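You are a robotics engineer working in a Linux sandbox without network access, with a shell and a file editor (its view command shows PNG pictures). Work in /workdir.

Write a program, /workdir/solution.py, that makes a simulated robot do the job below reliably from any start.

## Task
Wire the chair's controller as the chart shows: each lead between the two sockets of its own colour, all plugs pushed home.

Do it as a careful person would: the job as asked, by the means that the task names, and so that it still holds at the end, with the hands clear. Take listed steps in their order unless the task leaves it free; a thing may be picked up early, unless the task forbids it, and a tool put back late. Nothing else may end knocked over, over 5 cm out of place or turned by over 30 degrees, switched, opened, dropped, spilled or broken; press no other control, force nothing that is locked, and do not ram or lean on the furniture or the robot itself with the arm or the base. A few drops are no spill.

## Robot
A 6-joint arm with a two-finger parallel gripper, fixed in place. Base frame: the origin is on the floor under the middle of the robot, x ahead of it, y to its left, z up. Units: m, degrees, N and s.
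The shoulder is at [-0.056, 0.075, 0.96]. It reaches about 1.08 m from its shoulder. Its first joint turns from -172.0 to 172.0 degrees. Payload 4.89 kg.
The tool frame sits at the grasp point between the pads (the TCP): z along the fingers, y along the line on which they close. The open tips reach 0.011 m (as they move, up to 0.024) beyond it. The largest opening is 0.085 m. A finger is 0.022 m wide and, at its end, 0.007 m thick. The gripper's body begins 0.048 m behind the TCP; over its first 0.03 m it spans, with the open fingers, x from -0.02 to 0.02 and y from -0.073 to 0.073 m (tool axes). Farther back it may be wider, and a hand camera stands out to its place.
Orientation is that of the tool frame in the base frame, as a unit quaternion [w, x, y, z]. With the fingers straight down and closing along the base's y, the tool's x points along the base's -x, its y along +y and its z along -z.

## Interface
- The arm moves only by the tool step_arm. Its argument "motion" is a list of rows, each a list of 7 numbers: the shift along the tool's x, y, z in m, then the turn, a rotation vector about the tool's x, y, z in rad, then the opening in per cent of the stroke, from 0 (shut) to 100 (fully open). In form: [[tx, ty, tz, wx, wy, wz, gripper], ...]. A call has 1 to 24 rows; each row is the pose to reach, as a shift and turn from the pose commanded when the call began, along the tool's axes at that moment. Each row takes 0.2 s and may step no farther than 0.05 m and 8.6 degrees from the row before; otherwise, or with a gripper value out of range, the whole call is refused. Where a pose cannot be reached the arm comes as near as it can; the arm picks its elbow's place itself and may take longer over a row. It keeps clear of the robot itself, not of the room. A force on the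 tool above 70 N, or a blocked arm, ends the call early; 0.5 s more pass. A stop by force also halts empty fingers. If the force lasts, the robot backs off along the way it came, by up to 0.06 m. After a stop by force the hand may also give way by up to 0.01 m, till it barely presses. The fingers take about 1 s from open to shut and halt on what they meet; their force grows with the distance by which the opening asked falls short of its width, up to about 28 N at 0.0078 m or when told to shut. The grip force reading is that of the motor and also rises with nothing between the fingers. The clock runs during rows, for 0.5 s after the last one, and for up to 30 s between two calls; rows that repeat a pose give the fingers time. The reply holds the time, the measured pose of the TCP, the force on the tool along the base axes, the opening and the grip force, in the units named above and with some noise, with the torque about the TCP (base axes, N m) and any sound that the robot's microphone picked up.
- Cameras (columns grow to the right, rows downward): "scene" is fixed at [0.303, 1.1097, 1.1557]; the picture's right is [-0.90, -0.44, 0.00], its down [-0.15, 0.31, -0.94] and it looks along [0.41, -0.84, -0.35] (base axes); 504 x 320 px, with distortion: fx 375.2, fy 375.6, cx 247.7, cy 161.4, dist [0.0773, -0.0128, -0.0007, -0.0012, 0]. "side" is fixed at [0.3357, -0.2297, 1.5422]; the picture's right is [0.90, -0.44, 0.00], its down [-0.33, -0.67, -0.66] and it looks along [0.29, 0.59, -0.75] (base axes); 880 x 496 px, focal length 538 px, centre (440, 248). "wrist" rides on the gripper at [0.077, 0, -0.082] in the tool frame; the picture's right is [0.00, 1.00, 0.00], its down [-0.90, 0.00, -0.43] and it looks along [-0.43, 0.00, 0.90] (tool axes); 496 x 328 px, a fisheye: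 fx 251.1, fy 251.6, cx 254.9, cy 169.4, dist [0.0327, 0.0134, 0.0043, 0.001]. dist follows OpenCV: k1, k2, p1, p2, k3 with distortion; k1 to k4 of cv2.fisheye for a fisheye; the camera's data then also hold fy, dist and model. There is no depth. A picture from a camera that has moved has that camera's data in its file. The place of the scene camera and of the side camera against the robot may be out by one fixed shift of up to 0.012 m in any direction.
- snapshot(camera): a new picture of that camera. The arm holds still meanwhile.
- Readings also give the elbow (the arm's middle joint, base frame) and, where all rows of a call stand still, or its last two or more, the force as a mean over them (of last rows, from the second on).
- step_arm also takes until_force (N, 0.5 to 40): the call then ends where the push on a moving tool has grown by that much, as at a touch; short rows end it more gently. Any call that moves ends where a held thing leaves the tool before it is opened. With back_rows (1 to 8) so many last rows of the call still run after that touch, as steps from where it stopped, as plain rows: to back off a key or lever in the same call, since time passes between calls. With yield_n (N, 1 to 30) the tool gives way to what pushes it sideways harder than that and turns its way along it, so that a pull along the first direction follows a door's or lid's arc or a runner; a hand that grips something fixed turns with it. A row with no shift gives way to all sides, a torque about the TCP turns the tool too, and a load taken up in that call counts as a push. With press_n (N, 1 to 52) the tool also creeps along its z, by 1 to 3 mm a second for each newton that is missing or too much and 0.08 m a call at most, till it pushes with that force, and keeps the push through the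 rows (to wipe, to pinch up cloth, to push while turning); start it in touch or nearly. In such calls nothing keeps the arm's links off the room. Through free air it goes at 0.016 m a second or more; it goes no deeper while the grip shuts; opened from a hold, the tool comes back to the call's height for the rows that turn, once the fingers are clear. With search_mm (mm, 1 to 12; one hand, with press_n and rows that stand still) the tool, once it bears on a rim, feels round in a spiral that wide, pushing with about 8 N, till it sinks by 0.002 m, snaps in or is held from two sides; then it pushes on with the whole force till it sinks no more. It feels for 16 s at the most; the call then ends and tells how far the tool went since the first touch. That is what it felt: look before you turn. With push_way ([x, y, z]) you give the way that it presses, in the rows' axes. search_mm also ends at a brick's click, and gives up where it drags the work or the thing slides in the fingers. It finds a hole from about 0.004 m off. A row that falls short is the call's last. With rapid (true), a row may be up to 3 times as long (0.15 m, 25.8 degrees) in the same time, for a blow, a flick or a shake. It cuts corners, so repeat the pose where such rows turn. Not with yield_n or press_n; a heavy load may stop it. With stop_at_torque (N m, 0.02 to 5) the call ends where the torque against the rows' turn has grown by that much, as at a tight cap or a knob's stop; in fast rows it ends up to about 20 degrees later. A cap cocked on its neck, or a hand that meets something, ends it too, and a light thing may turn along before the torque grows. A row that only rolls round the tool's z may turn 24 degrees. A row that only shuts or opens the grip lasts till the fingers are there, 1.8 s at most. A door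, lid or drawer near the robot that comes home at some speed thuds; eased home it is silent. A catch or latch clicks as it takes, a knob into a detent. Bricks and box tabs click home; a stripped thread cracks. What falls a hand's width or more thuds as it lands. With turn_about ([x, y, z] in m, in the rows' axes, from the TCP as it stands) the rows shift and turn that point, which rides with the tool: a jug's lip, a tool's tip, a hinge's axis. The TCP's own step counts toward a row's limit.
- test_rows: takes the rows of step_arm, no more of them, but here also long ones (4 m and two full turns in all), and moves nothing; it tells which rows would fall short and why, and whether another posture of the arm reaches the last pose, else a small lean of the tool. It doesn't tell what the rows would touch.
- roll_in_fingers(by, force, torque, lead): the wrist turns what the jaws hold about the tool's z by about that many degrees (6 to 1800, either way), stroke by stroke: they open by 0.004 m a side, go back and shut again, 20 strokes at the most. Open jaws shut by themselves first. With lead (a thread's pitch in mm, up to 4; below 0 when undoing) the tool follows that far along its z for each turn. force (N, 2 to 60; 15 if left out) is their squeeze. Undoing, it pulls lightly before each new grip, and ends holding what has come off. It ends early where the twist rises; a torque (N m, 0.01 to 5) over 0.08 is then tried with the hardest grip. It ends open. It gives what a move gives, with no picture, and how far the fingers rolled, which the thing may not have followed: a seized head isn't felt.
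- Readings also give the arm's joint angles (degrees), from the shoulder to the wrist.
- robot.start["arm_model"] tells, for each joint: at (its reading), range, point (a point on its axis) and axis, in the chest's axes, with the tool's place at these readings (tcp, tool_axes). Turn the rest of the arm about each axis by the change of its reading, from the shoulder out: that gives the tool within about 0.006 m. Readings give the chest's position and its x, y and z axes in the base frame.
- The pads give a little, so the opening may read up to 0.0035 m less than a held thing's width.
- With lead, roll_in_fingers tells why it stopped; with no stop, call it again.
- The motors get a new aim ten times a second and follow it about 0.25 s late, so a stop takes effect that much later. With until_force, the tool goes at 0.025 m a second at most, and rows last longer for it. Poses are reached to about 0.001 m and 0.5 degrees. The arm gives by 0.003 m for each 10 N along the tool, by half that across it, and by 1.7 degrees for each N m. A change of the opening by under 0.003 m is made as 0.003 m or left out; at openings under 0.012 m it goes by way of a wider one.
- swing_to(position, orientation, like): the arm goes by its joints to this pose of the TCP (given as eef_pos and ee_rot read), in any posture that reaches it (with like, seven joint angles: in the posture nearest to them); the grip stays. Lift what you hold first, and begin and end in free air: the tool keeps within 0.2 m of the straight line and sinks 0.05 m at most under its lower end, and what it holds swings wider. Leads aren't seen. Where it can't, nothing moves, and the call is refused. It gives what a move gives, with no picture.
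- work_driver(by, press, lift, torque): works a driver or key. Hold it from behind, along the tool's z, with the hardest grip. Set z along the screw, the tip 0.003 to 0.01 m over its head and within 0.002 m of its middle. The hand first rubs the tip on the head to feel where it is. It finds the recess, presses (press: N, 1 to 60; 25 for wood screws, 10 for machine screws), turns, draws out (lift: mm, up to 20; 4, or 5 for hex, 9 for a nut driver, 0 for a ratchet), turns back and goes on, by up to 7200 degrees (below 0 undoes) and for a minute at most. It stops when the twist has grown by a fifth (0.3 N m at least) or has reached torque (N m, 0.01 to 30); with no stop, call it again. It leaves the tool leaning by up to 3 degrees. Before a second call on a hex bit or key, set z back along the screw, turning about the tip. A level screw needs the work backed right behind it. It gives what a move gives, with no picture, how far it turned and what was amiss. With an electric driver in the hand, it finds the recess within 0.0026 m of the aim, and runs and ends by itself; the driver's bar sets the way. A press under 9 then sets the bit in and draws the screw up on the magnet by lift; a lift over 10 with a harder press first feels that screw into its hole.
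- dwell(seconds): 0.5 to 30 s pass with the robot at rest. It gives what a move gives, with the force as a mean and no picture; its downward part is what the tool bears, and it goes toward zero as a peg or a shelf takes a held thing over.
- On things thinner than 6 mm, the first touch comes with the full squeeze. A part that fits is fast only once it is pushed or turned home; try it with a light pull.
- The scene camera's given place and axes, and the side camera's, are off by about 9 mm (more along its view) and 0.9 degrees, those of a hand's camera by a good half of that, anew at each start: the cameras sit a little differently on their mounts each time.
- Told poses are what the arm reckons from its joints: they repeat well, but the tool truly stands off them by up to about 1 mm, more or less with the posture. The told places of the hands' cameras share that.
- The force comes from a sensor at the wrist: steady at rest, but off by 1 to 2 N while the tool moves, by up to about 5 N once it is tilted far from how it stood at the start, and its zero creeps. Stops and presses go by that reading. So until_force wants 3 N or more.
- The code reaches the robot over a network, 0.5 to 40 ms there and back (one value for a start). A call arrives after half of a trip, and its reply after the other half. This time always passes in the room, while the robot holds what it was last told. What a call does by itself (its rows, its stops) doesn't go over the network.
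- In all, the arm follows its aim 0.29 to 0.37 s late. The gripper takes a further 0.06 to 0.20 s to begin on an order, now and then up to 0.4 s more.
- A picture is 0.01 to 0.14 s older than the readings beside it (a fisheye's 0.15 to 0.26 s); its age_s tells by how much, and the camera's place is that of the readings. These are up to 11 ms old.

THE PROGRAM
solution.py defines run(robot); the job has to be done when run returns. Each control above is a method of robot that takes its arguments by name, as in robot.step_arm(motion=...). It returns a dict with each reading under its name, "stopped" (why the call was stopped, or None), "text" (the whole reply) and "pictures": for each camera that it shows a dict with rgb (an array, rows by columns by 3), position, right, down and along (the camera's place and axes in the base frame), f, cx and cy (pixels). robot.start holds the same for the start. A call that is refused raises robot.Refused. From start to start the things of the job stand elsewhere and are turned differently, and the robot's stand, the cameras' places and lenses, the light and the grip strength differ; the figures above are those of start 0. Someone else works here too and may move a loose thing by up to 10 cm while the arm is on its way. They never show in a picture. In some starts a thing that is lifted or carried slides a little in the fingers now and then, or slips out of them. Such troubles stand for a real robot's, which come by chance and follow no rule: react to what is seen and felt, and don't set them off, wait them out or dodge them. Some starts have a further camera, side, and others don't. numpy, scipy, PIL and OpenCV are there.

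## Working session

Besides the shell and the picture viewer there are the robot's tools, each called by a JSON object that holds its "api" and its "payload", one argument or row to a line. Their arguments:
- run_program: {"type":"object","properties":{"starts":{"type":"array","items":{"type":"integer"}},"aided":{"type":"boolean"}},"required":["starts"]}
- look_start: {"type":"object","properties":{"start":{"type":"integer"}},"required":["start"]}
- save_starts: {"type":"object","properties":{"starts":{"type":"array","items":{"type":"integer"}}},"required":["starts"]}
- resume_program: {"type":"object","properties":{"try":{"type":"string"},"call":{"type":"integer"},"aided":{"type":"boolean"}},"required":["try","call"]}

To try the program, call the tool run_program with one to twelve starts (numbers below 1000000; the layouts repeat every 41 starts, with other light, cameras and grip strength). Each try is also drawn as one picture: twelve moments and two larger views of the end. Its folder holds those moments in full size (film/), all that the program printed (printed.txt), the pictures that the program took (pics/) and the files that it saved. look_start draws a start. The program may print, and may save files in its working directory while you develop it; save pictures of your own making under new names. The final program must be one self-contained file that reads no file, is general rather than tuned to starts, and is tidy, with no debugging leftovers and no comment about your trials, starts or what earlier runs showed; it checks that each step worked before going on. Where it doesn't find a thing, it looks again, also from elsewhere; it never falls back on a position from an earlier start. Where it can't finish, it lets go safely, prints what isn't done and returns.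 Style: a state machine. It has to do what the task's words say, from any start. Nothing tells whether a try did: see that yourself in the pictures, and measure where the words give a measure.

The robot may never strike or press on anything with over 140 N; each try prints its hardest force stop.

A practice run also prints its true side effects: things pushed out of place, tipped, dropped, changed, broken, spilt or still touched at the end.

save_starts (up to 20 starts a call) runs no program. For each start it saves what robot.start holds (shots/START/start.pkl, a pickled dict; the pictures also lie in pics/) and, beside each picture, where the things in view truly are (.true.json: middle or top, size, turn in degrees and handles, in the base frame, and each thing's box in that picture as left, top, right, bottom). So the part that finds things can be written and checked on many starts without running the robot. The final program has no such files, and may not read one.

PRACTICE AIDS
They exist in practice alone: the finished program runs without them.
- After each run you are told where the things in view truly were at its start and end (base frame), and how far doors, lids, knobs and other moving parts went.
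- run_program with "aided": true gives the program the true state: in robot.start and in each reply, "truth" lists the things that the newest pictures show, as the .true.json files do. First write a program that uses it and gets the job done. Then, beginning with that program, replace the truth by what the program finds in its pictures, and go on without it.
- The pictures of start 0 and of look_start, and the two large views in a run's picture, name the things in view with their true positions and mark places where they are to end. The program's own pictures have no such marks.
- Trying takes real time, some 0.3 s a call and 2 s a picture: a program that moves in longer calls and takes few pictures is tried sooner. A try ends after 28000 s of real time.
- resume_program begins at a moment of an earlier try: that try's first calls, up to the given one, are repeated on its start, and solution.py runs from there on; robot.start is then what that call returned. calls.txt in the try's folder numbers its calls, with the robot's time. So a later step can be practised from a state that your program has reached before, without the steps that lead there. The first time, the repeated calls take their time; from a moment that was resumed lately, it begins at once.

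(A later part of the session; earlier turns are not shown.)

{"api": "run_program", "payload": {
  "starts": [1,4,8,10,12,13,15,18,19,47],
  "aided": true
}}

```text
start 1: the program crashed; ended at 25 s after 20 calls; force stops 0; side effects: none; picture: runs/007_start1/film.png
truly, at the start (base frame, m): red lead middle [0.615, 0.57, 0.743]; red plug middle [0.717, 0.486, 0.747], turned -106.0 degrees; red plug middle [0.748, 0.585, 0.747], turned -108.0 degrees; blue lead middle [0.562, 0.644, 0.745]; blue plug middle [0.69, 0.632, 0.747], turned -69.0 degrees; blue plug middle [0.664, 0.735, 0.747], turned -70.0 degrees; yellow lead middle [0.575, 0.357, 0.743]; yellow plug middle [0.68, 0.437, 0.747], turned -76.0 degrees; yellow plug middle [0.706, 0.336, 0.747], turned -76.0 degrees; green lead middle [0.559, 0.193, 0.743]; green plug middle [0.672, 0.263, 0.747], turned -82.0 degrees; green plug middle [0.687, 0.16, 0.747], turned -82.0 degrees; white lead middle [0.547, 0.007, 0.743]; white plug middle [0.672, 0.05, 0.747], turned -94.0 degrees; white plug middle [0.665, -0.054, 0.747], turned -94.0 degrees
truly, at the end (base frame, m): red lead middle [0.615, 0.57, 0.743]; red plug middle [0.717, 0.486, 0.747], turned -106.0 degrees; red plug middle [0.748, 0.585, 0.747], turned -108.0 degrees; blue lead middle [0.562, 0.644, 0.745]; blue plug middle [0.69, 0.632, 0.747], turned -69.0 degrees; blue plug middle [0.664, 0.735, 0.747], turned -70.0 degrees; yellow lead middle [0.575, 0.357, 0.743]; yellow plug middle [0.68, 0.437, 0.747], turned -76.0 degrees; yellow plug middle [0.706, 0.336, 0.747], turned -76.0 degrees; green lead middle [0.559, 0.193, 0.743]; green plug middle [0.672, 0.263, 0.747], turned -82.0 degrees; green plug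 middle [0.687, 0.16, 0.747], turned -82.0 degrees; white lead middle [0.547, 0.007, 0.743]; white plug middle [0.672, 0.05, 0.747], turned -94.0 degrees; white plug middle [0.665, -0.054, 0.747], turned -94.0 degrees; wiring chart middle [1.064, 0.398, 0.873], turned -92.0 degrees
w 0.0851  
    look 5 row
  # False [[0.8083 0.2639 0.7823]
 [0.8096 0.3068 0.7823]
 [0.804  0.0012 0.7823]
 [0.8161 0.4355 0.7823]
 [0.8139 0.3916 0.7823]
 [0.8139 0.3487 0.7823]]
    mv 13 t 15.9 [0.7588, 0.2588, 0.8587] err [-1.3 -0.3  1.4] [0.4 0.2 0.4] F [ 2.  -1.   0.3] w 0.0851  
    look 6 calib
    mv 15 t 19.2 [0.7643, 0.3992, 0.8568] err [ 0.4  0.1 -0.5] [-0.3  0.1 -0.1] F [ 0.2 -0.5  0.2] w 0.0851  
    look 7 calib
    mv 17 t 21.8 [0.7517, 0.3291, 0.8759] err [-0.3 -0.3 -1.4] [ 0.1 -0.4 -0.1] F [ 0.8 -0.5  0.5] w 0.0851  
    look 8 calib
    mv 19 t 24.5 [0.762, 0.3295, 0.8581] err [0.  0.4 0.8] [-0.   0.3 -0. ] F [0.8 0.2 0.7] w 0.0851  
    look 9 calib
Traceback (most recent call last):
numpy._core._exceptions._UFuncOutputCastingError: Cannot cast ufunc 'multiply' output from dtype('float64') to dtype('bool') with casting rule 'same_kind'

During handling of the above exception, another exception occurred:

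Traceback (most recent call last):
  File "solution.py", line 398, in run
    e = row.adjust(views, arm.mount)
  File "solution.py", line 265, in adjust
    dbg('counts', counts, level)  #D
    ~~~^^^^^^^^^^^^^^^^^^^^^^^^^
  File "solution.py", line 383, in dbg
    print('  #', *[np.round(x, 4) if isinstance(x, (np.ndarray, float)) else x for x in a])
                   ~~~~~~~~^^^^^^
numpy._core._exceptions._UFuncOutputCastingError: Cannot cast ufunc 'multiply' output from dtype('float64') to dtype('bool') with casting rule 'same_kind'

start 4: the program crashed; ended at 25 s after 20 calls; force stops 0; side effects: none; picture: runs/007_start4/film.png
truly, at the start (base frame, m): red lead middle [0.466, 0.285, 0.743]; red plug middle [0.594, 0.251, 0.747], turned -82.0 degrees; red plug middle [0.579, 0.354, 0.747], turned -82.0 degrees; blue lead middle [0.544, 0.495, 0.743]; blue plug middle [0.663, 0.437, 0.747], turned -93.0 degrees; blue plug middle [0.668, 0.541, 0.747], turned -93.0 degrees; yellow lead middle [0.469, 0.245, 0.744]; yellow plug middle [0.584, 0.311, 0.747], turned -83.0 degrees; yellow plug middle [0.597, 0.208, 0.747], turned -83.0 degrees; green lead middle [0.533, 0.104, 0.743]; green plug middle [0.65, 0.167, 0.747], turned -85.0 degrees; green plug middle [0.659, 0.063, 0.747], turned -85.0 degrees; white lead middle [0.401, 0.091, 0.743]; white plug middle [0.534, 0.095, 0.747], turned -111.0 degrees; white plug middle [0.495, -0.002, 0.747], turned -112.0 degrees
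truly, at the end (base frame, m): red lead middle [0.466, 0.285, 0.743]; red plug middle [0.594, 0.251, 0.747], turned -82.0 degrees; red plug middle [0.579, 0.354, 0.747], turned -82.0 degrees; blue lead middle [0.544, 0.495, 0.743]; blue plug middle [0.663, 0.437, 0.747], turned -93.0 degrees; blue plug middle [0.668, 0.541, 0.747], turned -93.0 degrees; yellow lead middle [0.469, 0.245, 0.744]; yellow plug middle [0.584, 0.311, 0.747], turned -83.0 degrees; yellow plug middle [0.597, 0.208, 0.747], turned -83.0 degrees; green lead middle [0.533, 0.104, 0.743]; green plug middle [0.65, 0.167, 0.747], turned -85.0 degrees; green plug middle [0.659, 0.063, 0.747], turned -85.0 degrees; white lead middle [0.401, 0.091, 0.743]; white plug middle [0.534, 0.095, 0.747], turned -111.0 degrees; white plug middle [0.495, -0.002, 0.747], turned -112.0 degrees; wiring chart middle [0.982, 0.305, 0.873], turned -86.0 degrees
 0.2913  0.7795]
 [ 0.7138  0.333   0.7796]
 [ 0.7129  0.2485  0.781 ]
 [ 0.7102 -0.0062  0.7816]
 [ 0.7166  0.5834  0.7793]
 [ 0.7111  0.0841  0.7819]
 [ 0.7091 -0.0991  0.7827]]
    mv 13 t 16.4 [0.6618, 0.1994, 0.8576] err [-0.6  0.1  0.3] [-0.2 -0.1  0.1] F [-0.7  0.8  1.3] w 0.0851  
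    look 6 calib
    mv 15 t 19.4 [0.6644, 0.3395, 0.8572] err [ 0.5  0.2 -0.1] [0.1 0.  0.1] F [0.8 0.9 0.9] w 0.0851  
    look 7 calib
    mv 17 t 21.9 [0.6528, 0.2692, 0.8777] err [-0.3 -0.2  0.4] [-0.   0.2 -0.2] F [-0.7  3.2  3.4] w 0.0851  
    look 8 calib
    mv 19 t 24.6 [0.6631, 0.2696, 0.8572] err [-0.   0.3 -0.1] [ 0.  -0.2  0.2] F [0.2 0.3 0.3] w 0.0851  
    look 9 calib
Traceback (most recent call last):
numpy._core._exceptions._UFuncOutputCastingError: Cannot cast ufunc 'multiply' output from dtype('float64') to dtype('bool') with casting rule 'same_kind'

During handling of the above exception, another exception occurred:

Traceback (most recent call last):
  File "solution.py", line 398, in run
    e = row.adjust(views, arm.mount)
  File "solution.py", line 265, in adjust
    dbg('counts', counts, level)  #D
    ~~~^^^^^^^^^^^^^^^^^^^^^^^^^
  File "solution.py", line 383, in dbg
    print('  #', *[np.round(x, 4) if isinstance(x, (np.ndarray, float)) else x for x in a])
                   ~~~~~~~~^^^^^^
numpy._core._exceptions._UFuncOutputCastingError: Cannot cast ufunc 'multiply' output from dtype('float64') to dtype('bool') with casting rule 'same_kind'

start 8: the program crashed; ended at 23 s after 20 calls; force stops 0; side effects: none; picture: runs/007_start8/film.png
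truly, at the start (base frame, m): red lead middle [0.494, 0.441, 0.743]; red plug middle [0.601, 0.361, 0.747], turned -104.0 degrees; red plug middle [0.625, 0.462, 0.747], turned -104.0 degrees; blue lead middle [0.599, 0.531, 0.743]; blue plug middle [0.707, 0.443, 0.747], turned -97.0 degrees; blue plug middle [0.719, 0.546, 0.747], turned -97.0 degrees; yellow lead middle [0.571, 0.234, 0.743]; yellow plug middle [0.673, 0.311, 0.747], turned -72.0 degrees; yellow plug middle [0.705, 0.212, 0.747], turned -72.0 degrees; green lead middle [0.488, 0.07, 0.743]; green plug middle [0.582, 0.164, 0.747], turned -68.0 degrees; green plug middle [0.621, 0.068, 0.747], turned -68.0 degrees; white lead middle [0.595, -0.175, 0.743]; white plug middle [0.689, -0.082, 0.747], turned -68.0 degrees; white plug middle [0.727, -0.179, 0.747], turned -68.0 degrees
truly, at the end (base frame, m): red lead middle [0.494, 0.441, 0.743]; red plug middle [0.601, 0.361, 0.747], turned -104.0 degrees; red plug middle [0.625, 0.462, 0.747], turned -104.0 degrees; blue lead middle [0.599, 0.531, 0.743]; blue plug middle [0.707, 0.443, 0.747], turned -97.0 degrees; blue plug middle [0.719, 0.546, 0.747], turned -97.0 degrees; yellow lead middle [0.571, 0.234, 0.743]; yellow plug middle [0.673, 0.311, 0.747], turned -72.0 degrees; yellow plug middle [0.705, 0.212, 0.747], turned -72.0 degrees; green lead middle [0.488, 0.07, 0.743]; green plug middle [0.582, 0.164, 0.747], turned -68.0 degrees; green plug middle [0.621, 0.068, 0.747], turned -68.0 degrees; white lead middle [0.595, -0.175, 0.743]; white plug middle [0.689, -0.082, 0.747], turned -68.0 degrees; white plug middle [0.727, -0.179, 0.747], turned -68.0 degrees; wiring chart middle [1.021, 0.257, 0.873], turned -85.0 degrees
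 -0.0088  0.7814]
 [ 0.7628  0.0844  0.7817]
 [ 0.7614  0.3344  0.7829]
 [ 0.7619  0.2485  0.7813]
 [ 0.7616  0.2911  0.7824]
 [ 0.7608  0.4433  0.7826]
 [ 0.76    0.5838  0.7834]]
    mv 13 t 15.3 [0.7124, 0.1805, 0.8575] err [0.1 0.2 0.2] [ 0.1 -0.3  0. ] F [ 2.4 -2.1  1.9] w 0.0852  
    look 6 calib
    mv 15 t 18.3 [0.7108, 0.3202, 0.8573] err [-0.7 -0.1 -0. ] [ 0.1  0.  -0.1] F [ 1.5  0.  -1.2] w 0.0852  
    look 7 calib
    mv 17 t 20.7 [0.7026, 0.2506, 0.877] err [ 0.7  0.4 -0.3] [0.2 0.2 0.1] F [ 3.3 -1.4 -0.4] w 0.0852  
    look 8 calib
    mv 19 t 23.3 [0.7116, 0.2495, 0.8581] err [-0.3 -0.8  0.8] [-0.4  0.1 -0.1] F [1.  0.6 0. ] w 0.0852  
    look 9 calib
Traceback (most recent call last):
numpy._core._exceptions._UFuncOutputCastingError: Cannot cast ufunc 'multiply' output from dtype('float64') to dtype('bool') with casting rule 'same_kind'

During handling of the above exception, another exception occurred:

Traceback (most recent call last):
  File "solution.py", line 398, in run
    e = row.adjust(views, arm.mount)
  File "solution.py", line 265, in adjust
    dbg('counts', counts, level)  #D
    ~~~^^^^^^^^^^^^^^^^^^^^^^^^^
  File "solution.py", line 383, in dbg
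    print('  #', *[np.round(x, 4) if isinstance(x, (np.ndarray, float)) else x for x in a])
                   ~~~~~~~~^^^^^^
numpy._core._exceptions._UFuncOutputCastingError: Cannot cast ufunc 'multiply' output from dtype('float64') to dtype('bool') with casting rule 'same_kind'

start 10: the program crashed; ended at 24 s after 20 calls; force stops 0; side effects: none; picture: runs/007_start10/film.png
truly, at the start (base frame, m): red lead middle [0.61, 0.423, 0.743]; red plug middle [0.74, 0.399, 0.747], turned -78.0 degrees; red plug middle [0.718, 0.5, 0.747], turned -78.0 degrees; blue lead middle [0.589, 0.685, 0.743]; blue plug middle [0.671, 0.58, 0.747], turned -119.0 degrees; blue plug middle [0.721, 0.671, 0.747], turned -119.0 degrees; yellow lead middle [0.679, 0.352, 0.747]; yellow plug middle [0.766, 0.449, 0.747], turned -62.0 degrees; yellow plug middle [0.814, 0.357, 0.747], turned -62.0 degrees; green lead middle [0.574, 0.3, 0.743]; green plug middle [0.705, 0.277, 0.747], turned -123.0 degrees; green plug middle [0.648, 0.19, 0.747], turned -123.0 degrees; white lead middle [0.667, 0.079, 0.743]; white plug middle [0.799, 0.09, 0.747], turned -108.0 degrees; white plug middle [0.766, -0.009, 0.747], turned -108.0 degrees
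truly, at the end (base frame, m): red lead middle [0.61, 0.423, 0.743]; red plug middle [0.74, 0.399, 0.747], turned -78.0 degrees; red plug middle [0.718, 0.5, 0.747], turned -78.0 degrees; blue lead middle [0.589, 0.685, 0.743]; blue plug middle [0.671, 0.58, 0.747], turned -119.0 degrees; blue plug middle [0.721, 0.671, 0.747], turned -119.0 degrees; yellow lead middle [0.679, 0.352, 0.747]; yellow plug middle [0.766, 0.449, 0.747], turned -62.0 degrees; yellow plug middle [0.814, 0.357, 0.747], turned -62.0 degrees; green lead middle [0.574, 0.3, 0.743]; green plug middle [0.705, 0.277, 0.747], turned -123.0 degrees; green plug middle [0.648, 0.19, 0.747], turned -123.0 degrees; white lead middle [0.667, 0.079, 0.743]; white plug middle [0.799, 0.09, 0.747], turned -108.0 degrees; white plug middle [0.766, -0.009, 0.747], turned -108.0 degrees; wiring chart middle [1.118, 0.325, 0.873], turned -86.0 degrees
.2132  0.7823]
 [ 0.864   0.2564  0.7823]
 [ 0.864  -0.0576  0.7823]
 [ 0.8665  0.3852  0.7823]
 [ 0.8665  0.3418  0.7823]
 [ 0.8665  0.2996  0.7823]
 [ 0.8635  0.4968  0.7823]]
    mv 13 t 15.8 [0.8165, 0.2306, 0.8579] err [1.6 0.8 0.6] [ 0.   0.3 -0.1] F [-1.2  0.2  1.7] w 0.0851  
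    look 6 calib
    mv 15 t 18.9 [0.8153, 0.3697, 0.8582] err [ 0.1 -0.1  0.9] [ 0.2 -0.3 -0.4] F [-0.4  2.  -2.2] w 0.0851  
    look 7 calib
    mv 17 t 21.5 [0.8052, 0.2997, 0.877] err [ 0.1 -0.1 -0.3] [-0.2  0.2  0.2] F [-1.1  3.1 -1.7] w 0.0851  
    look 8 calib
    mv 19 t 24.2 [0.8158, 0.2999, 0.8574] err [0.7 0.1 0.1] [-0.1  0.1 -0.1] F [-0.2  0.4  0.2] w 0.0851  
    look 9 calib
Traceback (most recent call last):
numpy._core._exceptions._UFuncOutputCastingError: Cannot cast ufunc 'multiply' output from dtype('float64') to dtype('bool') with casting rule 'same_kind'

During handling of the above exception, another exception occurred:

Traceback (most recent call last):
  File "solution.py", line 398, in run
    e = row.adjust(views, arm.mount)
  File "solution.py", line 265, in adjust
    dbg('counts', counts, level)  #D
    ~~~^^^^^^^^^^^^^^^^^^^^^^^^^
  File "solution.py", line 383, in dbg
    print('  #', *[np.round(x, 4) if isinstance(x, (np.ndarray, float)) else x for x in a])
                   ~~~~~~~~^^^^^^
numpy._core._exceptions._UFuncOutputCastingError: Cannot cast ufunc 'multiply' output from dtype('float64') to dtype('bool') with casting rule 'same_kind'

start 12: the program crashed; ended at 25 s after 20 calls; force stops 0; side effects: none; picture: runs/007_start12/film.png
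truly, at the start (base frame, m): red lead middle [0.471, 0.396, 0.744]; red plug middle [0.602, 0.399, 0.747], turned -68.0 degrees; red plug middle [0.561, 0.499, 0.747], turned -61.0 degrees; blue lead middle [0.484, 0.494, 0.743]; blue plug middle [0.615, 0.459, 0.747], turned -81.0 degrees; blue plug middle [0.595, 0.561, 0.747], turned -81.0 degrees; yellow lead middle [0.463, 0.291, 0.745]; yellow plug middle [0.584, 0.337, 0.747], turned -93.0 degrees; yellow plug middle [0.586, 0.239, 0.747], turned -93.0 degrees; green lead middle [0.466, 0.193, 0.745]; green plug middle [0.568, 0.284, 0.747], turned -69.0 degrees; green plug middle [0.595, 0.184, 0.747], turned -72.0 degrees; white lead middle [0.505, -0.087, 0.743]; white plug middle [0.618, -0.018, 0.747], turned -82.0 degrees; white plug middle [0.633, -0.121, 0.747], turned -82.0 degrees
truly, at the end (base frame, m): red lead middle [0.471, 0.396, 0.744]; red plug middle [0.602, 0.399, 0.747], turned -68.0 degrees; red plug middle [0.561, 0.499, 0.747], turned -61.0 degrees; blue lead middle [0.484, 0.494, 0.743]; blue plug middle [0.615, 0.459, 0.747], turned -81.0 degrees; blue plug middle [0.595, 0.561, 0.747], turned -81.0 degrees; yellow lead middle [0.463, 0.291, 0.745]; yellow plug middle [0.584, 0.337, 0.747], turned -93.0 degrees; yellow plug middle [0.586, 0.239, 0.747], turned -93.0 degrees; green lead middle [0.466, 0.193, 0.745]; green plug middle [0.568, 0.284, 0.747], turned -69.0 degrees; green plug middle [0.595, 0.184, 0.747], turned -72.0 degrees; white lead middle [0.505, -0.087, 0.743]; white plug middle [0.618, -0.018, 0.747], turned -82.0 degrees; white plug middle [0.633, -0.121, 0.747], turned -82.0 degrees; wiring chart middle [0.979, 0.329, 0.873], turned -86.0 degrees
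  0.7844]
 [ 0.7081  0.341   0.7831]
 [ 0.7092  0.4913  0.7814]
 [ 0.7065  0.1332  0.784 ]
 [ 0.7078  0.2985  0.7831]
 [ 0.7084  0.3808  0.7823]
 [ 0.7103  0.634   0.7822]]
    mv 13 t 16.9 [0.6571, 0.2302, 0.8586] err [-0.2  0.2  1.3] [ 0.2  0.3 -0. ] F [-0.3  0.8  0.9] w 0.0853  
    look 6 calib
    mv 15 t 20.0 [0.6585, 0.3703, 0.8563] err [ 0.2  0.3 -1. ] [-0.2  0.   0. ] F [ 0.  -1.2 -1. ] w 0.0853  
    look 7 calib
    mv 17 t 22.5 [0.648, 0.2991, 0.8772] err [ 0.2 -1.  -0.1] [ 0.  -0.1  0.2] F [-0.6  1.4  0.8] w 0.0853  
    look 8 calib
    mv 19 t 25.2 [0.6583, 0.3005, 0.857] err [ 0.5  0.5 -0.3] [-0.1  0.1 -0.3] F [ 0.   0.  -0.1] w 0.0853  
    look 9 calib
Traceback (most recent call last):
numpy._core._exceptions._UFuncOutputCastingError: Cannot cast ufunc 'multiply' output from dtype('float64') to dtype('bool') with casting rule 'same_kind'

During handling of the above exception, another exception occurred:

Traceback (most recent call last):
  File "solution.py", line 398, in run
    e = row.adjust(views, arm.mount)
  File "solution.py", line 265, in adjust
    dbg('counts', counts, level)  #D
    ~~~^^^^^^^^^^^^^^^^^^^^^^^^^
  File "solution.py", line 383, in dbg
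    print('  #', *[np.round(x, 4) if isinstance(x, (np.ndarray, float)) else x for x in a])
                   ~~~~~~~~^^^^^^
numpy._core._exceptions._UFuncOutputCastingError: Cannot cast ufunc 'multiply' output from dtype('float64') to dtype('bool') with casting rule 'same_kind'

start 13: the program crashed; ended at 24 s after 20 calls; force stops 0; side effects: none; picture: runs/007_start13/film.png
truly, at the start (base frame, m): red lead middle [0.652, 0.442, 0.743]; red plug middle [0.759, 0.364, 0.747], turned -103.0 degrees; red plug middle [0.783, 0.465, 0.747], turned -103.0 degrees; blue lead middle [0.648, 0.658, 0.743]; blue plug middle [0.72, 0.546, 0.747], turned -124.0 degrees; blue plug middle [0.778, 0.632, 0.747], turned -124.0 degrees; yellow lead middle [0.637, 0.299, 0.743]; yellow plug middle [0.769, 0.307, 0.747], turned -110.0 degrees; yellow plug middle [0.734, 0.209, 0.747], turned -110.0 degrees; green lead middle [0.688, 0.041, 0.743]; green plug middle [0.791, 0.123, 0.747], turned -75.0 degrees; green plug middle [0.819, 0.023, 0.747], turned -75.0 degrees; white lead middle [0.66, -0.168, 0.743]; white plug middle [0.761, -0.082, 0.747], turned -73.0 degrees; white plug middle [0.792, -0.182, 0.747], turned -73.0 degrees
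truly, at the end (base frame, m): red lead middle [0.652, 0.442, 0.743]; red plug middle [0.759, 0.364, 0.747], turned -103.0 degrees; red plug middle [0.783, 0.465, 0.747], turned -103.0 degrees; blue lead middle [0.648, 0.658, 0.743]; blue plug middle [0.72, 0.546, 0.747], turned -124.0 degrees; blue plug middle [0.778, 0.632, 0.747], turned -124.0 degrees; yellow lead middle [0.637, 0.299, 0.743]; yellow plug middle [0.769, 0.307, 0.747], turned -110.0 degrees; yellow plug middle [0.734, 0.209, 0.747], turned -110.0 degrees; green lead middle [0.688, 0.041, 0.743]; green plug middle [0.791, 0.123, 0.747], turned -75.0 degrees; green plug middle [0.819, 0.023, 0.747], turned -75.0 degrees; white lead middle [0.66, -0.168, 0.743]; white plug middle [0.761, -0.082, 0.747], turned -73.0 degrees; white plug middle [0.792, -0.182, 0.747], turned -73.0 degrees; wiring chart middle [1.109, 0.336, 0.873], turned -93.0 degrees
ow
  # False [[ 0.8607  0.2078  0.7823]
 [ 0.8607  0.1652  0.7823]
 [ 0.8628  0.3344  0.7823]
 [ 0.8628  0.2499  0.7823]
 [ 0.8628  0.2928  0.7823]
 [ 0.8557 -0.0993  0.7823]]
    mv 13 t 15.8 [0.8106, 0.1598, 0.858] err [0.3 0.  0.7] [ 0.3 -0.4 -0.3] F [ 0.  -3.2  1.6] w 0.0851  
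    look 6 calib
    mv 15 t 18.9 [0.8121, 0.2999, 0.8568] err [-0.7  0.2 -0.5] [-0.4 -0.   0.1] F [-0.2 -0.7 -1.5] w 0.0851  
    look 7 calib
    mv 17 t 21.4 [0.8025, 0.2291, 0.877] err [ 0.9 -0.8 -0.3] [ 0.1  0.2 -0.1] F [ 0.3 -3.8  0.2] w 0.0851  
    look 8 calib
    mv 19 t 24.2 [0.8114, 0.2308, 0.8575] err [-0.2  1.1  0.2] [ 0.  -0.   0.3] F [-0.2 -0.4  0.1] w 0.0851  
    look 9 calib
Traceback (most recent call last):
numpy._core._exceptions._UFuncOutputCastingError: Cannot cast ufunc 'multiply' output from dtype('float64') to dtype('bool') with casting rule 'same_kind'

During handling of the above exception, another exception occurred:

Traceback (most recent call last):
  File "solution.py", line 398, in run
    e = row.adjust(views, arm.mount)
  File "solution.py", line 265, in adjust
    dbg('counts', counts, level)  #D
    ~~~^^^^^^^^^^^^^^^^^^^^^^^^^
  File "solution.py", line 383, in dbg
    print('  #', *[np.round(x, 4) if isinstance(x, (np.ndarray, float)) else x for x in a])
                   ~~~~~~~~^^^^^^
numpy._core._exceptions._UFuncOutputCastingError: Cannot cast ufunc 'multiply' output from dtype('float64') to dtype('bool') with casting rule 'same_kind'

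start 15: the program crashed; ended at 24 s after 20 calls; force stops 0; side effects: none; picture: runs/007_start15/film.png
truly, at the start (base frame, m): red lead middle [0.536, 0.362, 0.743]; red plug middle [0.653, 0.299, 0.747], turned -95.0 degrees; red plug middle [0.662, 0.403, 0.747], turned -95.0 degrees; blue lead middle [0.572, 0.512, 0.743]; blue plug middle [0.687, 0.446, 0.747], turned -97.0 degrees; blue plug middle [0.7, 0.549, 0.747], turned -97.0 degrees; yellow lead middle [0.609, 0.192, 0.745]; yellow plug middle [0.713, 0.277, 0.747], turned -66.0 degrees; yellow plug middle [0.736, 0.187, 0.747], turned -73.0 degrees; green lead middle [0.632, 0.092, 0.743]; green plug middle [0.762, 0.089, 0.747], turned -115.0 degrees; green plug middle [0.723, -0.005, 0.747], turned -112.0 degrees; white lead middle [0.515, 0.003, 0.743]; white plug middle [0.638, 0.054, 0.747], turned -88.0 degrees; white plug middle [0.635, -0.051, 0.747], turned -92.0 degrees
truly, at the end (base frame, m): red lead middle [0.536, 0.362, 0.743]; red plug middle [0.653, 0.299, 0.747], turned -95.0 degrees; red plug middle [0.662, 0.403, 0.747], turned -95.0 degrees; blue lead middle [0.572, 0.512, 0.743]; blue plug middle [0.687, 0.446, 0.747], turned -97.0 degrees; blue plug middle [0.7, 0.549, 0.747], turned -97.0 degrees; yellow lead middle [0.609, 0.192, 0.745]; yellow plug middle [0.713, 0.277, 0.747], turned -66.0 degrees; yellow plug middle [0.736, 0.187, 0.747], turned -73.0 degrees; green lead middle [0.632, 0.092, 0.743]; green plug middle [0.762, 0.089, 0.747], turned -115.0 degrees; green plug middle [0.723, -0.005, 0.747], turned -112.0 degrees; white lead middle [0.515, 0.003, 0.743]; white plug middle [0.638, 0.054, 0.747], turned -88.0 degrees; white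 plug middle [0.635, -0.051, 0.747], turned -92.0 degrees; wiring chart middle [1.084, 0.133, 0.873], turned -93.0 degrees
193  0.7823]
 [ 0.804  -0.1456  0.7823]
 [ 0.7977  0.1614  0.7823]
 [ 0.7977  0.2423  0.7823]
 [ 0.7977  0.2834  0.7823]
 [ 0.7977  0.2012  0.7823]
 [ 0.7936  0.3886  0.7823]]
    mv 13 t 16.0 [0.7496, 0.1312, 0.8561] err [ 0.4  0.9 -1.2] [-0.3  0.1 -0.3] F [-0.5 -1.6 -0.3] w 0.0853  
    look 6 calib
    mv 15 t 19.0 [0.746, 0.2704, 0.8573] err [-0.7  0.1 -0. ] [ 0.1 -0.   0.2] F [-0.3  0.4 -0.2] w 0.0853  
    look 7 calib
    mv 17 t 21.5 [0.7381, 0.2001, 0.8781] err [ 0.2 -0.   0.8] [0.  0.3 0. ] F [-1.8 -0.4 -2.2] w 0.0853  
    look 8 calib
    mv 19 t 24.2 [0.7483, 0.1999, 0.857] err [ 0.4 -0.4 -0.3] [-0.  -0.5 -0. ] F [-0.3  0.3  0.9] w 0.0853  
    look 9 calib
Traceback (most recent call last):
numpy._core._exceptions._UFuncOutputCastingError: Cannot cast ufunc 'multiply' output from dtype('float64') to dtype('bool') with casting rule 'same_kind'

During handling of the above exception, another exception occurred:

Traceback (most recent call last):
  File "solution.py", line 398, in run
    e = row.adjust(views, arm.mount)
  File "solution.py", line 265, in adjust
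    dbg('counts', counts, level)  #D
    ~~~^^^^^^^^^^^^^^^^^^^^^^^^^
  File "solution.py", line 383, in dbg
    print('  #', *[np.round(x, 4) if isinstance(x, (np.ndarray, float)) else x for x in a])
                   ~~~~~~~~^^^^^^
numpy._core._exceptions._UFuncOutputCastingError: Cannot cast ufunc 'multiply' output from dtype('float64') to dtype('bool') with casting rule 'same_kind'

start 18: the program ran to its end; ended at 78 s after 78 calls; force stops 0; side effects: none; picture: runs/007_start18/film.png
truly, at the start (base frame, m): red lead middle [0.595, 0.319, 0.743]; red plug middle [0.709, 0.247, 0.747], turned -98.0 degrees; red plug middle [0.723, 0.35, 0.747], turned -98.0 degrees; blue lead middle [0.637, 0.592, 0.743]; blue plug middle [0.738, 0.507, 0.747], turned -107.0 degrees; blue plug middle [0.769, 0.606, 0.747], turned -107.0 degrees; yellow lead middle [0.582, 0.229, 0.745]; yellow plug middle [0.687, 0.304, 0.747], turned -83.0 degrees; yellow plug middle [0.717, 0.196, 0.747], turned -80.0 degrees; green lead middle [0.569, 0.092, 0.746]; green plug middle [0.618, 0.225, 0.747], turned -38.0 degrees; green plug middle [0.673, 0.146, 0.748], turned -32.0 degrees; white lead middle [0.573, 0.049, 0.743]; white plug middle [0.705, 0.068, 0.747], turned -104.0 degrees; white plug middle [0.677, -0.031, 0.747], turned -105.0 degrees
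truly, at the end (base frame, m): red lead middle [0.595, 0.319, 0.743]; red plug middle [0.709, 0.247, 0.747], turned -98.0 degrees; red plug middle [0.723, 0.35, 0.747], turned -98.0 degrees; blue lead middle [0.637, 0.592, 0.743]; blue plug middle [0.738, 0.507, 0.747], turned -107.0 degrees; blue plug middle [0.769, 0.606, 0.747], turned -107.0 degrees; yellow lead middle [0.582, 0.229, 0.745]; yellow plug middle [0.687, 0.304, 0.747], turned -83.0 degrees; yellow plug middle [0.717, 0.196, 0.747], turned -80.0 degrees; green lead middle [0.569, 0.092, 0.746]; green plug middle [0.618, 0.225, 0.747], turned -38.0 degrees; green plug middle [0.673, 0.146, 0.748], turned -32.0 degrees; white lead middle [0.573, 0.049, 0.743]; white plug middle [0.705, 0.068, 0.747], turned -104.0 degrees; white plug middle [0.677, -0.031, 0.747], turned -105.0 degrees; limit switch middle [1.093, 0.709, 0.753], turned -92.0 degrees
0.7 -0.2 -0.6] w 0.0505  
    mv 42 t 47.5 [0.7028, 0.1933, 0.8322] err [ 0.6 -0.1  0.2] [ 0.3 -0.1  0.2] F [ 0.8 -0.2  0.7] w 0.0505  
    look 19 plug
    mv 44 t 48.7 [0.7018, 0.1933, 0.8026] err [-0.4 -0.1  0.6] [ 0.2 -0.1 -0.3] F [0.3 0.6 0.4] w 0.0505  
    look 20 plug
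    mv 46 t 50.2 [0.7017, 0.1933, 0.8515] err [-0.1  0.  -1.1] [0. 0. 0.] F [ 1.   0.6 -0.4] w 0.0505  
    mv 47 t 52.4 [0.6088, 0.2131, 0.832] err [ 0.  -0.1  0. ] [ 0.2  0.1 -0. ] F [1.4 0.1 0.7] w 0.0505  
    look 21 plug
    mv 49 t 53.7 [0.6087, 0.2132, 0.8027] err [-0.1  0.   0.7] [-0.5 -0.1 -0.1] F [0.5 0.8 0. ] w 0.0505  
    look 22 plug
    mv 51 t 55.1 [0.6089, 0.2132, 0.8523] err [ 0.2  0.  -0.4] [-0.   0.1  0. ] F [ 0.8 -0.3  0.2] w 0.0505  
    mv 52 t 57.8 [0.694, 0.2493, 0.832] err [-0.1  0.2  0. ] [ 0.1 -0.1  0. ] F [0.5 0.4 0.6] w 0.0505  
    look 23 plug
    mv 54 t 59.0 [0.6945, 0.249, 0.8027] err [ 0.4 -0.1  0.7] [0.1 0.1 0.1] F [1.3 0.5 0.1] w 0.0505  
    look 24 plug
    mv 56 t 60.5 [0.6941, 0.2491, 0.8528] err [-0.4  0.1  0.1] [0. 0. 0.] F [0.7 0.6 0.6] w 0.0505  
    mv 57 t 61.9 [0.6724, 0.3021, 0.8311] err [ 0.3 -0.1 -0.9] [-0.3 -0.2 -0.1] F [ 0.5  0.  -0.1] w 0.0505  
    look 25 plug
    mv 59 t 63.1 [0.6722, 0.3022, 0.8026] err [0.1 0.  0.6] [ 0.3  0.3 -0.1] F [0.8 0.6 0.4] w 0.0505  
    look 26 plug
    mv 61 t 64.6 [0.672, 0.3022, 0.8518] err [-0.2  0.  -0.8] [ 0.  -0.1 -0. ] F [1.2 0.7 0.2] w 0.0505  
    mv 62 t 66.0 [0.7079, 0.3521, 0.8321] err [-0.2  0.   0.1] [-0.  -0.2  0. ] F [ 0.7 -0.6  0.3] w 0.0505  
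    look 27 plug
    mv 64 t 67.2 [0.7084, 0.3522, 0.8026] err [0.3 0.1 0.6] [-0.2  0.2  0. ] F [0.6 0.6 0.4] w 0.0505  
    look 28 plug
    mv 66 t 68.7 [0.7081, 0.3521, 0.8524] err [-0.3 -0.1 -0.2] [0. 0. 0.] F [0.3 0.4 0. ] w 0.0505  
    mv 67 t 70.5 [0.7229, 0.5118, 0.8324] err [-0.8  0.4  0.4] [ 0.2  0.1 -0. ] F [ 1.2 -0.3  0. ] w 0.0505  
    look 29 plug
    mv 69 t 71.8 [0.7242, 0.5117, 0.802] err [0.5 0.3 0. ] [-0.2 -0.1  0. ] F [0.7 0.4 0.7] w 0.0505  
    look 30 plug
    mv 71 t 73.2 [0.7248, 0.5107, 0.8519] err [ 0.6 -1.  -0.1] [ 0.  -0.  -0.1] F [0.2 0.7 0.8] w 0.0505  
    mv 72 t 74.9 [0.7537, 0.6115, 0.8507] err [-1.   1.1  0.7] [ 0.1 -0.   0.1] F [0.8 0.  0.5] w 0.0505  
    look 31 plug
    mv 74 t 76.1 [0.7547, 0.6095, 0.8501] err [ 0.  -0.9  0.1] [0.3 0.  0.1] F [0.4 0.1 0.3] w 0.0505  
    look 32 plug
    mv 76 t 77.6 [0.7549, 0.6095, 0.8996] err [ 0.2  0.  -0.5] [0. 0. 0.] F [ 1.5  0.5 -0.4] w 0.0505  
real time 38

start 19: the program crashed; ended at 25 s after 20 calls; force stops 0; side effects: none; picture: runs/007_start19/film.png
truly, at the start (base frame, m): red lead middle [0.679, 0.468, 0.743]; red plug middle [0.805, 0.426, 0.747], turned -85.0 degrees; red plug middle [0.797, 0.529, 0.747], turned -85.0 degrees; blue lead middle [0.526, 0.506, 0.74]; blue plug middle [0.656, 0.478, 0.747], turned -80.0 degrees; blue plug middle [0.636, 0.58, 0.747], turned -80.0 degrees; yellow lead middle [0.632, 0.298, 0.743]; yellow plug middle [0.755, 0.347, 0.747], turned -92.0 degrees; yellow plug middle [0.752, 0.243, 0.747], turned -92.0 degrees; green lead middle [0.691, 0.137, 0.743]; green plug middle [0.814, 0.187, 0.747], turned -91.0 degrees; green plug middle [0.812, 0.083, 0.747], turned -91.0 degrees; white lead middle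 [0.591, 0.021, 0.744]; white plug middle [0.691, 0.108, 0.747], turned -71.0 degrees; white plug middle [0.723, 0.012, 0.747], turned -71.0 degrees
truly, at the end (base frame, m): red lead middle [0.679, 0.468, 0.743]; red plug middle [0.805, 0.426, 0.747], turned -85.0 degrees; red plug middle [0.797, 0.529, 0.747], turned -85.0 degrees; blue lead middle [0.526, 0.506, 0.74]; blue plug middle [0.656, 0.478, 0.747], turned -80.0 degrees; blue plug middle [0.636, 0.58, 0.747], turned -80.0 degrees; yellow lead middle [0.632, 0.298, 0.743]; yellow plug middle [0.755, 0.347, 0.747], turned -92.0 degrees; yellow plug middle [0.752, 0.243, 0.747], turned -92.0 degrees; green lead middle [0.691, 0.137, 0.743]; green plug middle [0.814, 0.187, 0.747], turned -91.0 degrees; green plug middle [0.812, 0.083, 0.747], turned -91.0 degrees; white lead middle [0.591, 0.021, 0.744]; white plug middle [0.691, 0.108, 0.747], turned -71.0 degrees; white plug middle [0.723, 0.012, 0.747], turned -71.0 degrees; wiring chart middle [1.101, 0.276, 0.873], turned -89.0 degrees
3395  0.7816]
 [ 0.8638  0.3821  0.7816]
 [ 0.8647  0.2968  0.7818]
 [ 0.8664  0.1362  0.7807]
 [ 0.8685 -0.0551  0.7809]
 [ 0.8611  0.6318  0.7842]
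 [ 0.8675  0.0354  0.7818]]
    mv 13 t 16.1 [0.8155, 0.2271, 0.8568] err [ 0.   0.1 -0.5] [-0.2  0.3 -0.1] F [ 1.4 -0.6  0.3] w 0.0853  
    look 6 calib
    mv 15 t 19.2 [0.8134, 0.3665, 0.8582] err [-0.5 -0.5  0.9] [ 0.2 -0.1  0.2] F [-0.5  0.8  0.6] w 0.0853  
    look 7 calib
    mv 17 t 21.8 [0.8046, 0.2973, 0.8766] err [-0.1  0.4 -0.7] [ 0.1 -0.1 -0.1] F [0.5 1.7 1. ] w 0.0853  
    look 8 calib
    mv 19 t 24.5 [0.8152, 0.2969, 0.8577] err [ 0.5 -0.1  0.4] [-0.1 -0.   0.1] F [0.3 0.1 0. ] w 0.0853  
    look 9 calib
Traceback (most recent call last):
numpy._core._exceptions._UFuncOutputCastingError: Cannot cast ufunc 'multiply' output from dtype('float64') to dtype('bool') with casting rule 'same_kind'

During handling of the above exception, another exception occurred:

Traceback (most recent call last):
  File "solution.py", line 398, in run
    e = row.adjust(views, arm.mount)
  File "solution.py", line 265, in adjust
    dbg('counts', counts, level)  #D
    ~~~^^^^^^^^^^^^^^^^^^^^^^^^^
  File "solution.py", line 383, in dbg
    print('  #', *[np.round(x, 4) if isinstance(x, (np.ndarray, float)) else x for x in a])
                   ~~~~~~~~^^^^^^
numpy._core._exceptions._UFuncOutputCastingError: Cannot cast ufunc 'multiply' output from dtype('float64') to dtype('bool') with casting rule 'same_kind'

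start 47: the program ran to its end; ended at 78 s after 78 calls; force stops 0; side effects: none; picture: runs/007_start47/film.png
truly, at the start (base frame, m): red lead middle [0.592, 0.337, 0.743]; red plug middle [0.724, 0.348, 0.747], turned -63.0 degrees; red plug middle [0.676, 0.441, 0.747], turned -63.0 degrees; blue lead middle [0.677, 0.549, 0.743]; blue plug middle [0.795, 0.489, 0.747], turned -94.0 degrees; blue plug middle [0.802, 0.593, 0.747], turned -94.0 degrees; yellow lead middle [0.658, 0.345, 0.745]; yellow plug middle [0.79, 0.353, 0.747], turned -109.0 degrees; yellow plug middle [0.755, 0.254, 0.747], turned -112.0 degrees; green lead middle [0.668, 0.094, 0.743]; green plug middle [0.774, 0.173, 0.747], turned -77.0 degrees; green plug middle [0.798, 0.071, 0.747], turned -77.0 degrees; white lead middle [0.69, -0.046, 0.743]; white plug middle [0.813, 0.003, 0.747], turned -91.0 degrees; white plug middle [0.81, -0.101, 0.747], turned -91.0 degrees
truly, at the end (base frame, m): red lead middle [0.592, 0.337, 0.743]; red plug middle [0.724, 0.348, 0.747], turned -63.0 degrees; red plug middle [0.676, 0.441, 0.747], turned -63.0 degrees; blue lead middle [0.677, 0.549, 0.743]; blue plug middle [0.795, 0.489, 0.747], turned -94.0 degrees; blue plug middle [0.802, 0.593, 0.747], turned -94.0 degrees; yellow lead middle [0.658, 0.345, 0.745]; yellow plug middle [0.79, 0.353, 0.747], turned -109.0 degrees; yellow plug middle [0.755, 0.254, 0.747], turned -112.0 degrees; green lead middle [0.668, 0.094, 0.743]; green plug middle [0.774, 0.173, 0.747], turned -77.0 degrees; green plug middle [0.798, 0.071, 0.747], turned -77.0 degrees; white lead middle [0.69, -0.046, 0.743]; white plug middle [0.813, 0.003, 0.747], turned -91.0 degrees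; white plug middle [0.81, -0.101, 0.747], turned -91.0 degrees; limit switch middle [1.056, 0.752, 0.753], turned -90.0 degrees
0.7599, 0.1701, 0.832] err [0.5 0.5 0. ] [-0.4  0.1 -0.2] F [-0.2  0.   0.3] w 0.0504  
    look 19 plug
    mv 44 t 47.7 [0.7599, 0.1695, 0.8022] err [ 0.5 -0.1  0.2] [ 0.4  0.1 -0.2] F [-0.6  0.2  0.2] w 0.0504  
    look 20 plug
    mv 46 t 49.2 [0.7595, 0.1695, 0.852] err [-0.4  0.  -0.2] [-0.1 -0.  -0. ] F [-0.3  0.5 -0.8] w 0.0504  
    mv 47 t 51.2 [0.7402, 0.2598, 0.8316] err [-0.9  0.2 -0.4] [-0.1 -0.4  0. ] F [0.1 0.3 0.2] w 0.0504  
    look 21 plug
    mv 49 t 52.5 [0.7417, 0.2595, 0.8023] err [ 0.6 -0.1  0.3] [-0.1  0.3  0.1] F [0.1 0.4 0.8] w 0.0504  
    look 22 plug
    mv 51 t 54.0 [0.7415, 0.2595, 0.8527] err [-0.2  0.   0.4] [ 0.1 -0.   0. ] F [-0.2  0.2 -0.5] w 0.0504  
    mv 52 t 56.4 [0.7103, 0.3413, 0.8312] err [-0.3  0.1 -0.8] [ 0.1 -0.2 -0.2] F [-0.3 -0.1  0.1] w 0.0504  
    look 23 plug
    mv 54 t 57.7 [0.7108, 0.3409, 0.8016] err [ 0.2 -0.3 -0.4] [-0.1  0.2  0.2] F [-0.5 -0.3  0. ] w 0.0504  
    look 24 plug
    mv 56 t 59.2 [0.7108, 0.3411, 0.8516] err [0.  0.2 0. ] [-0.1 -0.1 -0. ] F [-0.3  0.5 -0.7] w 0.0504  
    mv 57 t 61.4 [0.776, 0.3577, 0.8323] err [ 0.2 -0.2  0.3] [-0.  -0.  -0.2] F [-0.5 -0.1 -0.3] w 0.0504  
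    look 25 plug
    mv 59 t 62.7 [0.7756, 0.3579, 0.8021] err [-0.2  0.   0.1] [ 0.2  0.1 -0. ] F [-0.4  0.   0.6] w 0.0504  
    look 26 plug
    mv 61 t 64.2 [0.7755, 0.3576, 0.8521] err [-0.1 -0.3 -0. ] [0. 0. 0.] F [-0.2  0.6  0. ] w 0.0504  
    mv 62 t 66.4 [0.6621, 0.4343, 0.8321] err [-0.5  0.1  0.1] [-0.2 -0.1  0.3] F [-0.2 -0.2  0.3] w 0.0504  
    look 27 plug
    mv 64 t 67.7 [0.663, 0.4337, 0.8014] err [ 0.4 -0.5 -0.6] [ 0.3  0.1 -0.3] F [-0.9  0.3  0.5] w 0.0504  
    look 28 plug
    mv 66 t 69.1 [0.6636, 0.4344, 0.8524] err [0.6 0.7 1. ] [0. 0. 0.] F [-1.   0.1 -0.2] w 0.0504  
    mv 67 t 71.0 [0.7793, 0.4902, 0.8311] err [-0.7  0.2 -0.9] [-0.2 -0.1  0.4] F [-0.7  0.2  0.7] w 0.0504  
    look 29 plug
    mv 69 t 72.3 [0.78, 0.4899, 0.8018] err [-0.  -0.1 -0.2] [-0.2  0.1 -0.2] F [-0.7  0.   0. ] w 0.0504  
    look 30 plug
    mv 71 t 73.7 [0.78, 0.4899, 0.8522] err [0.  0.  0.4] [ 0.   0.1 -0. ] F [-0.9  0.4  0. ] w 0.0504  
    mv 72 t 75.5 [0.7867, 0.594, 0.8323] err [-0.3 -0.   0.3] [ 0.2 -0.2  0.1] F [-0.2 -0.2  0.4] w 0.0504  
    look 31 plug
    mv 74 t 76.8 [0.7874, 0.594, 0.8021] err [ 0.4 -0.   0.1] [0.  0.3 0. ] F [-0.6 -0.2 -0.2] w 0.0504  
    look 32 plug
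    mv 76 t 78.3 [0.7873, 0.5939, 0.8516] err [-0.1 -0.1 -0.5] [-0.1  0.  -0. ] F [-0.5 -0.1 -0.4] w 0.0504  
real time 41
```

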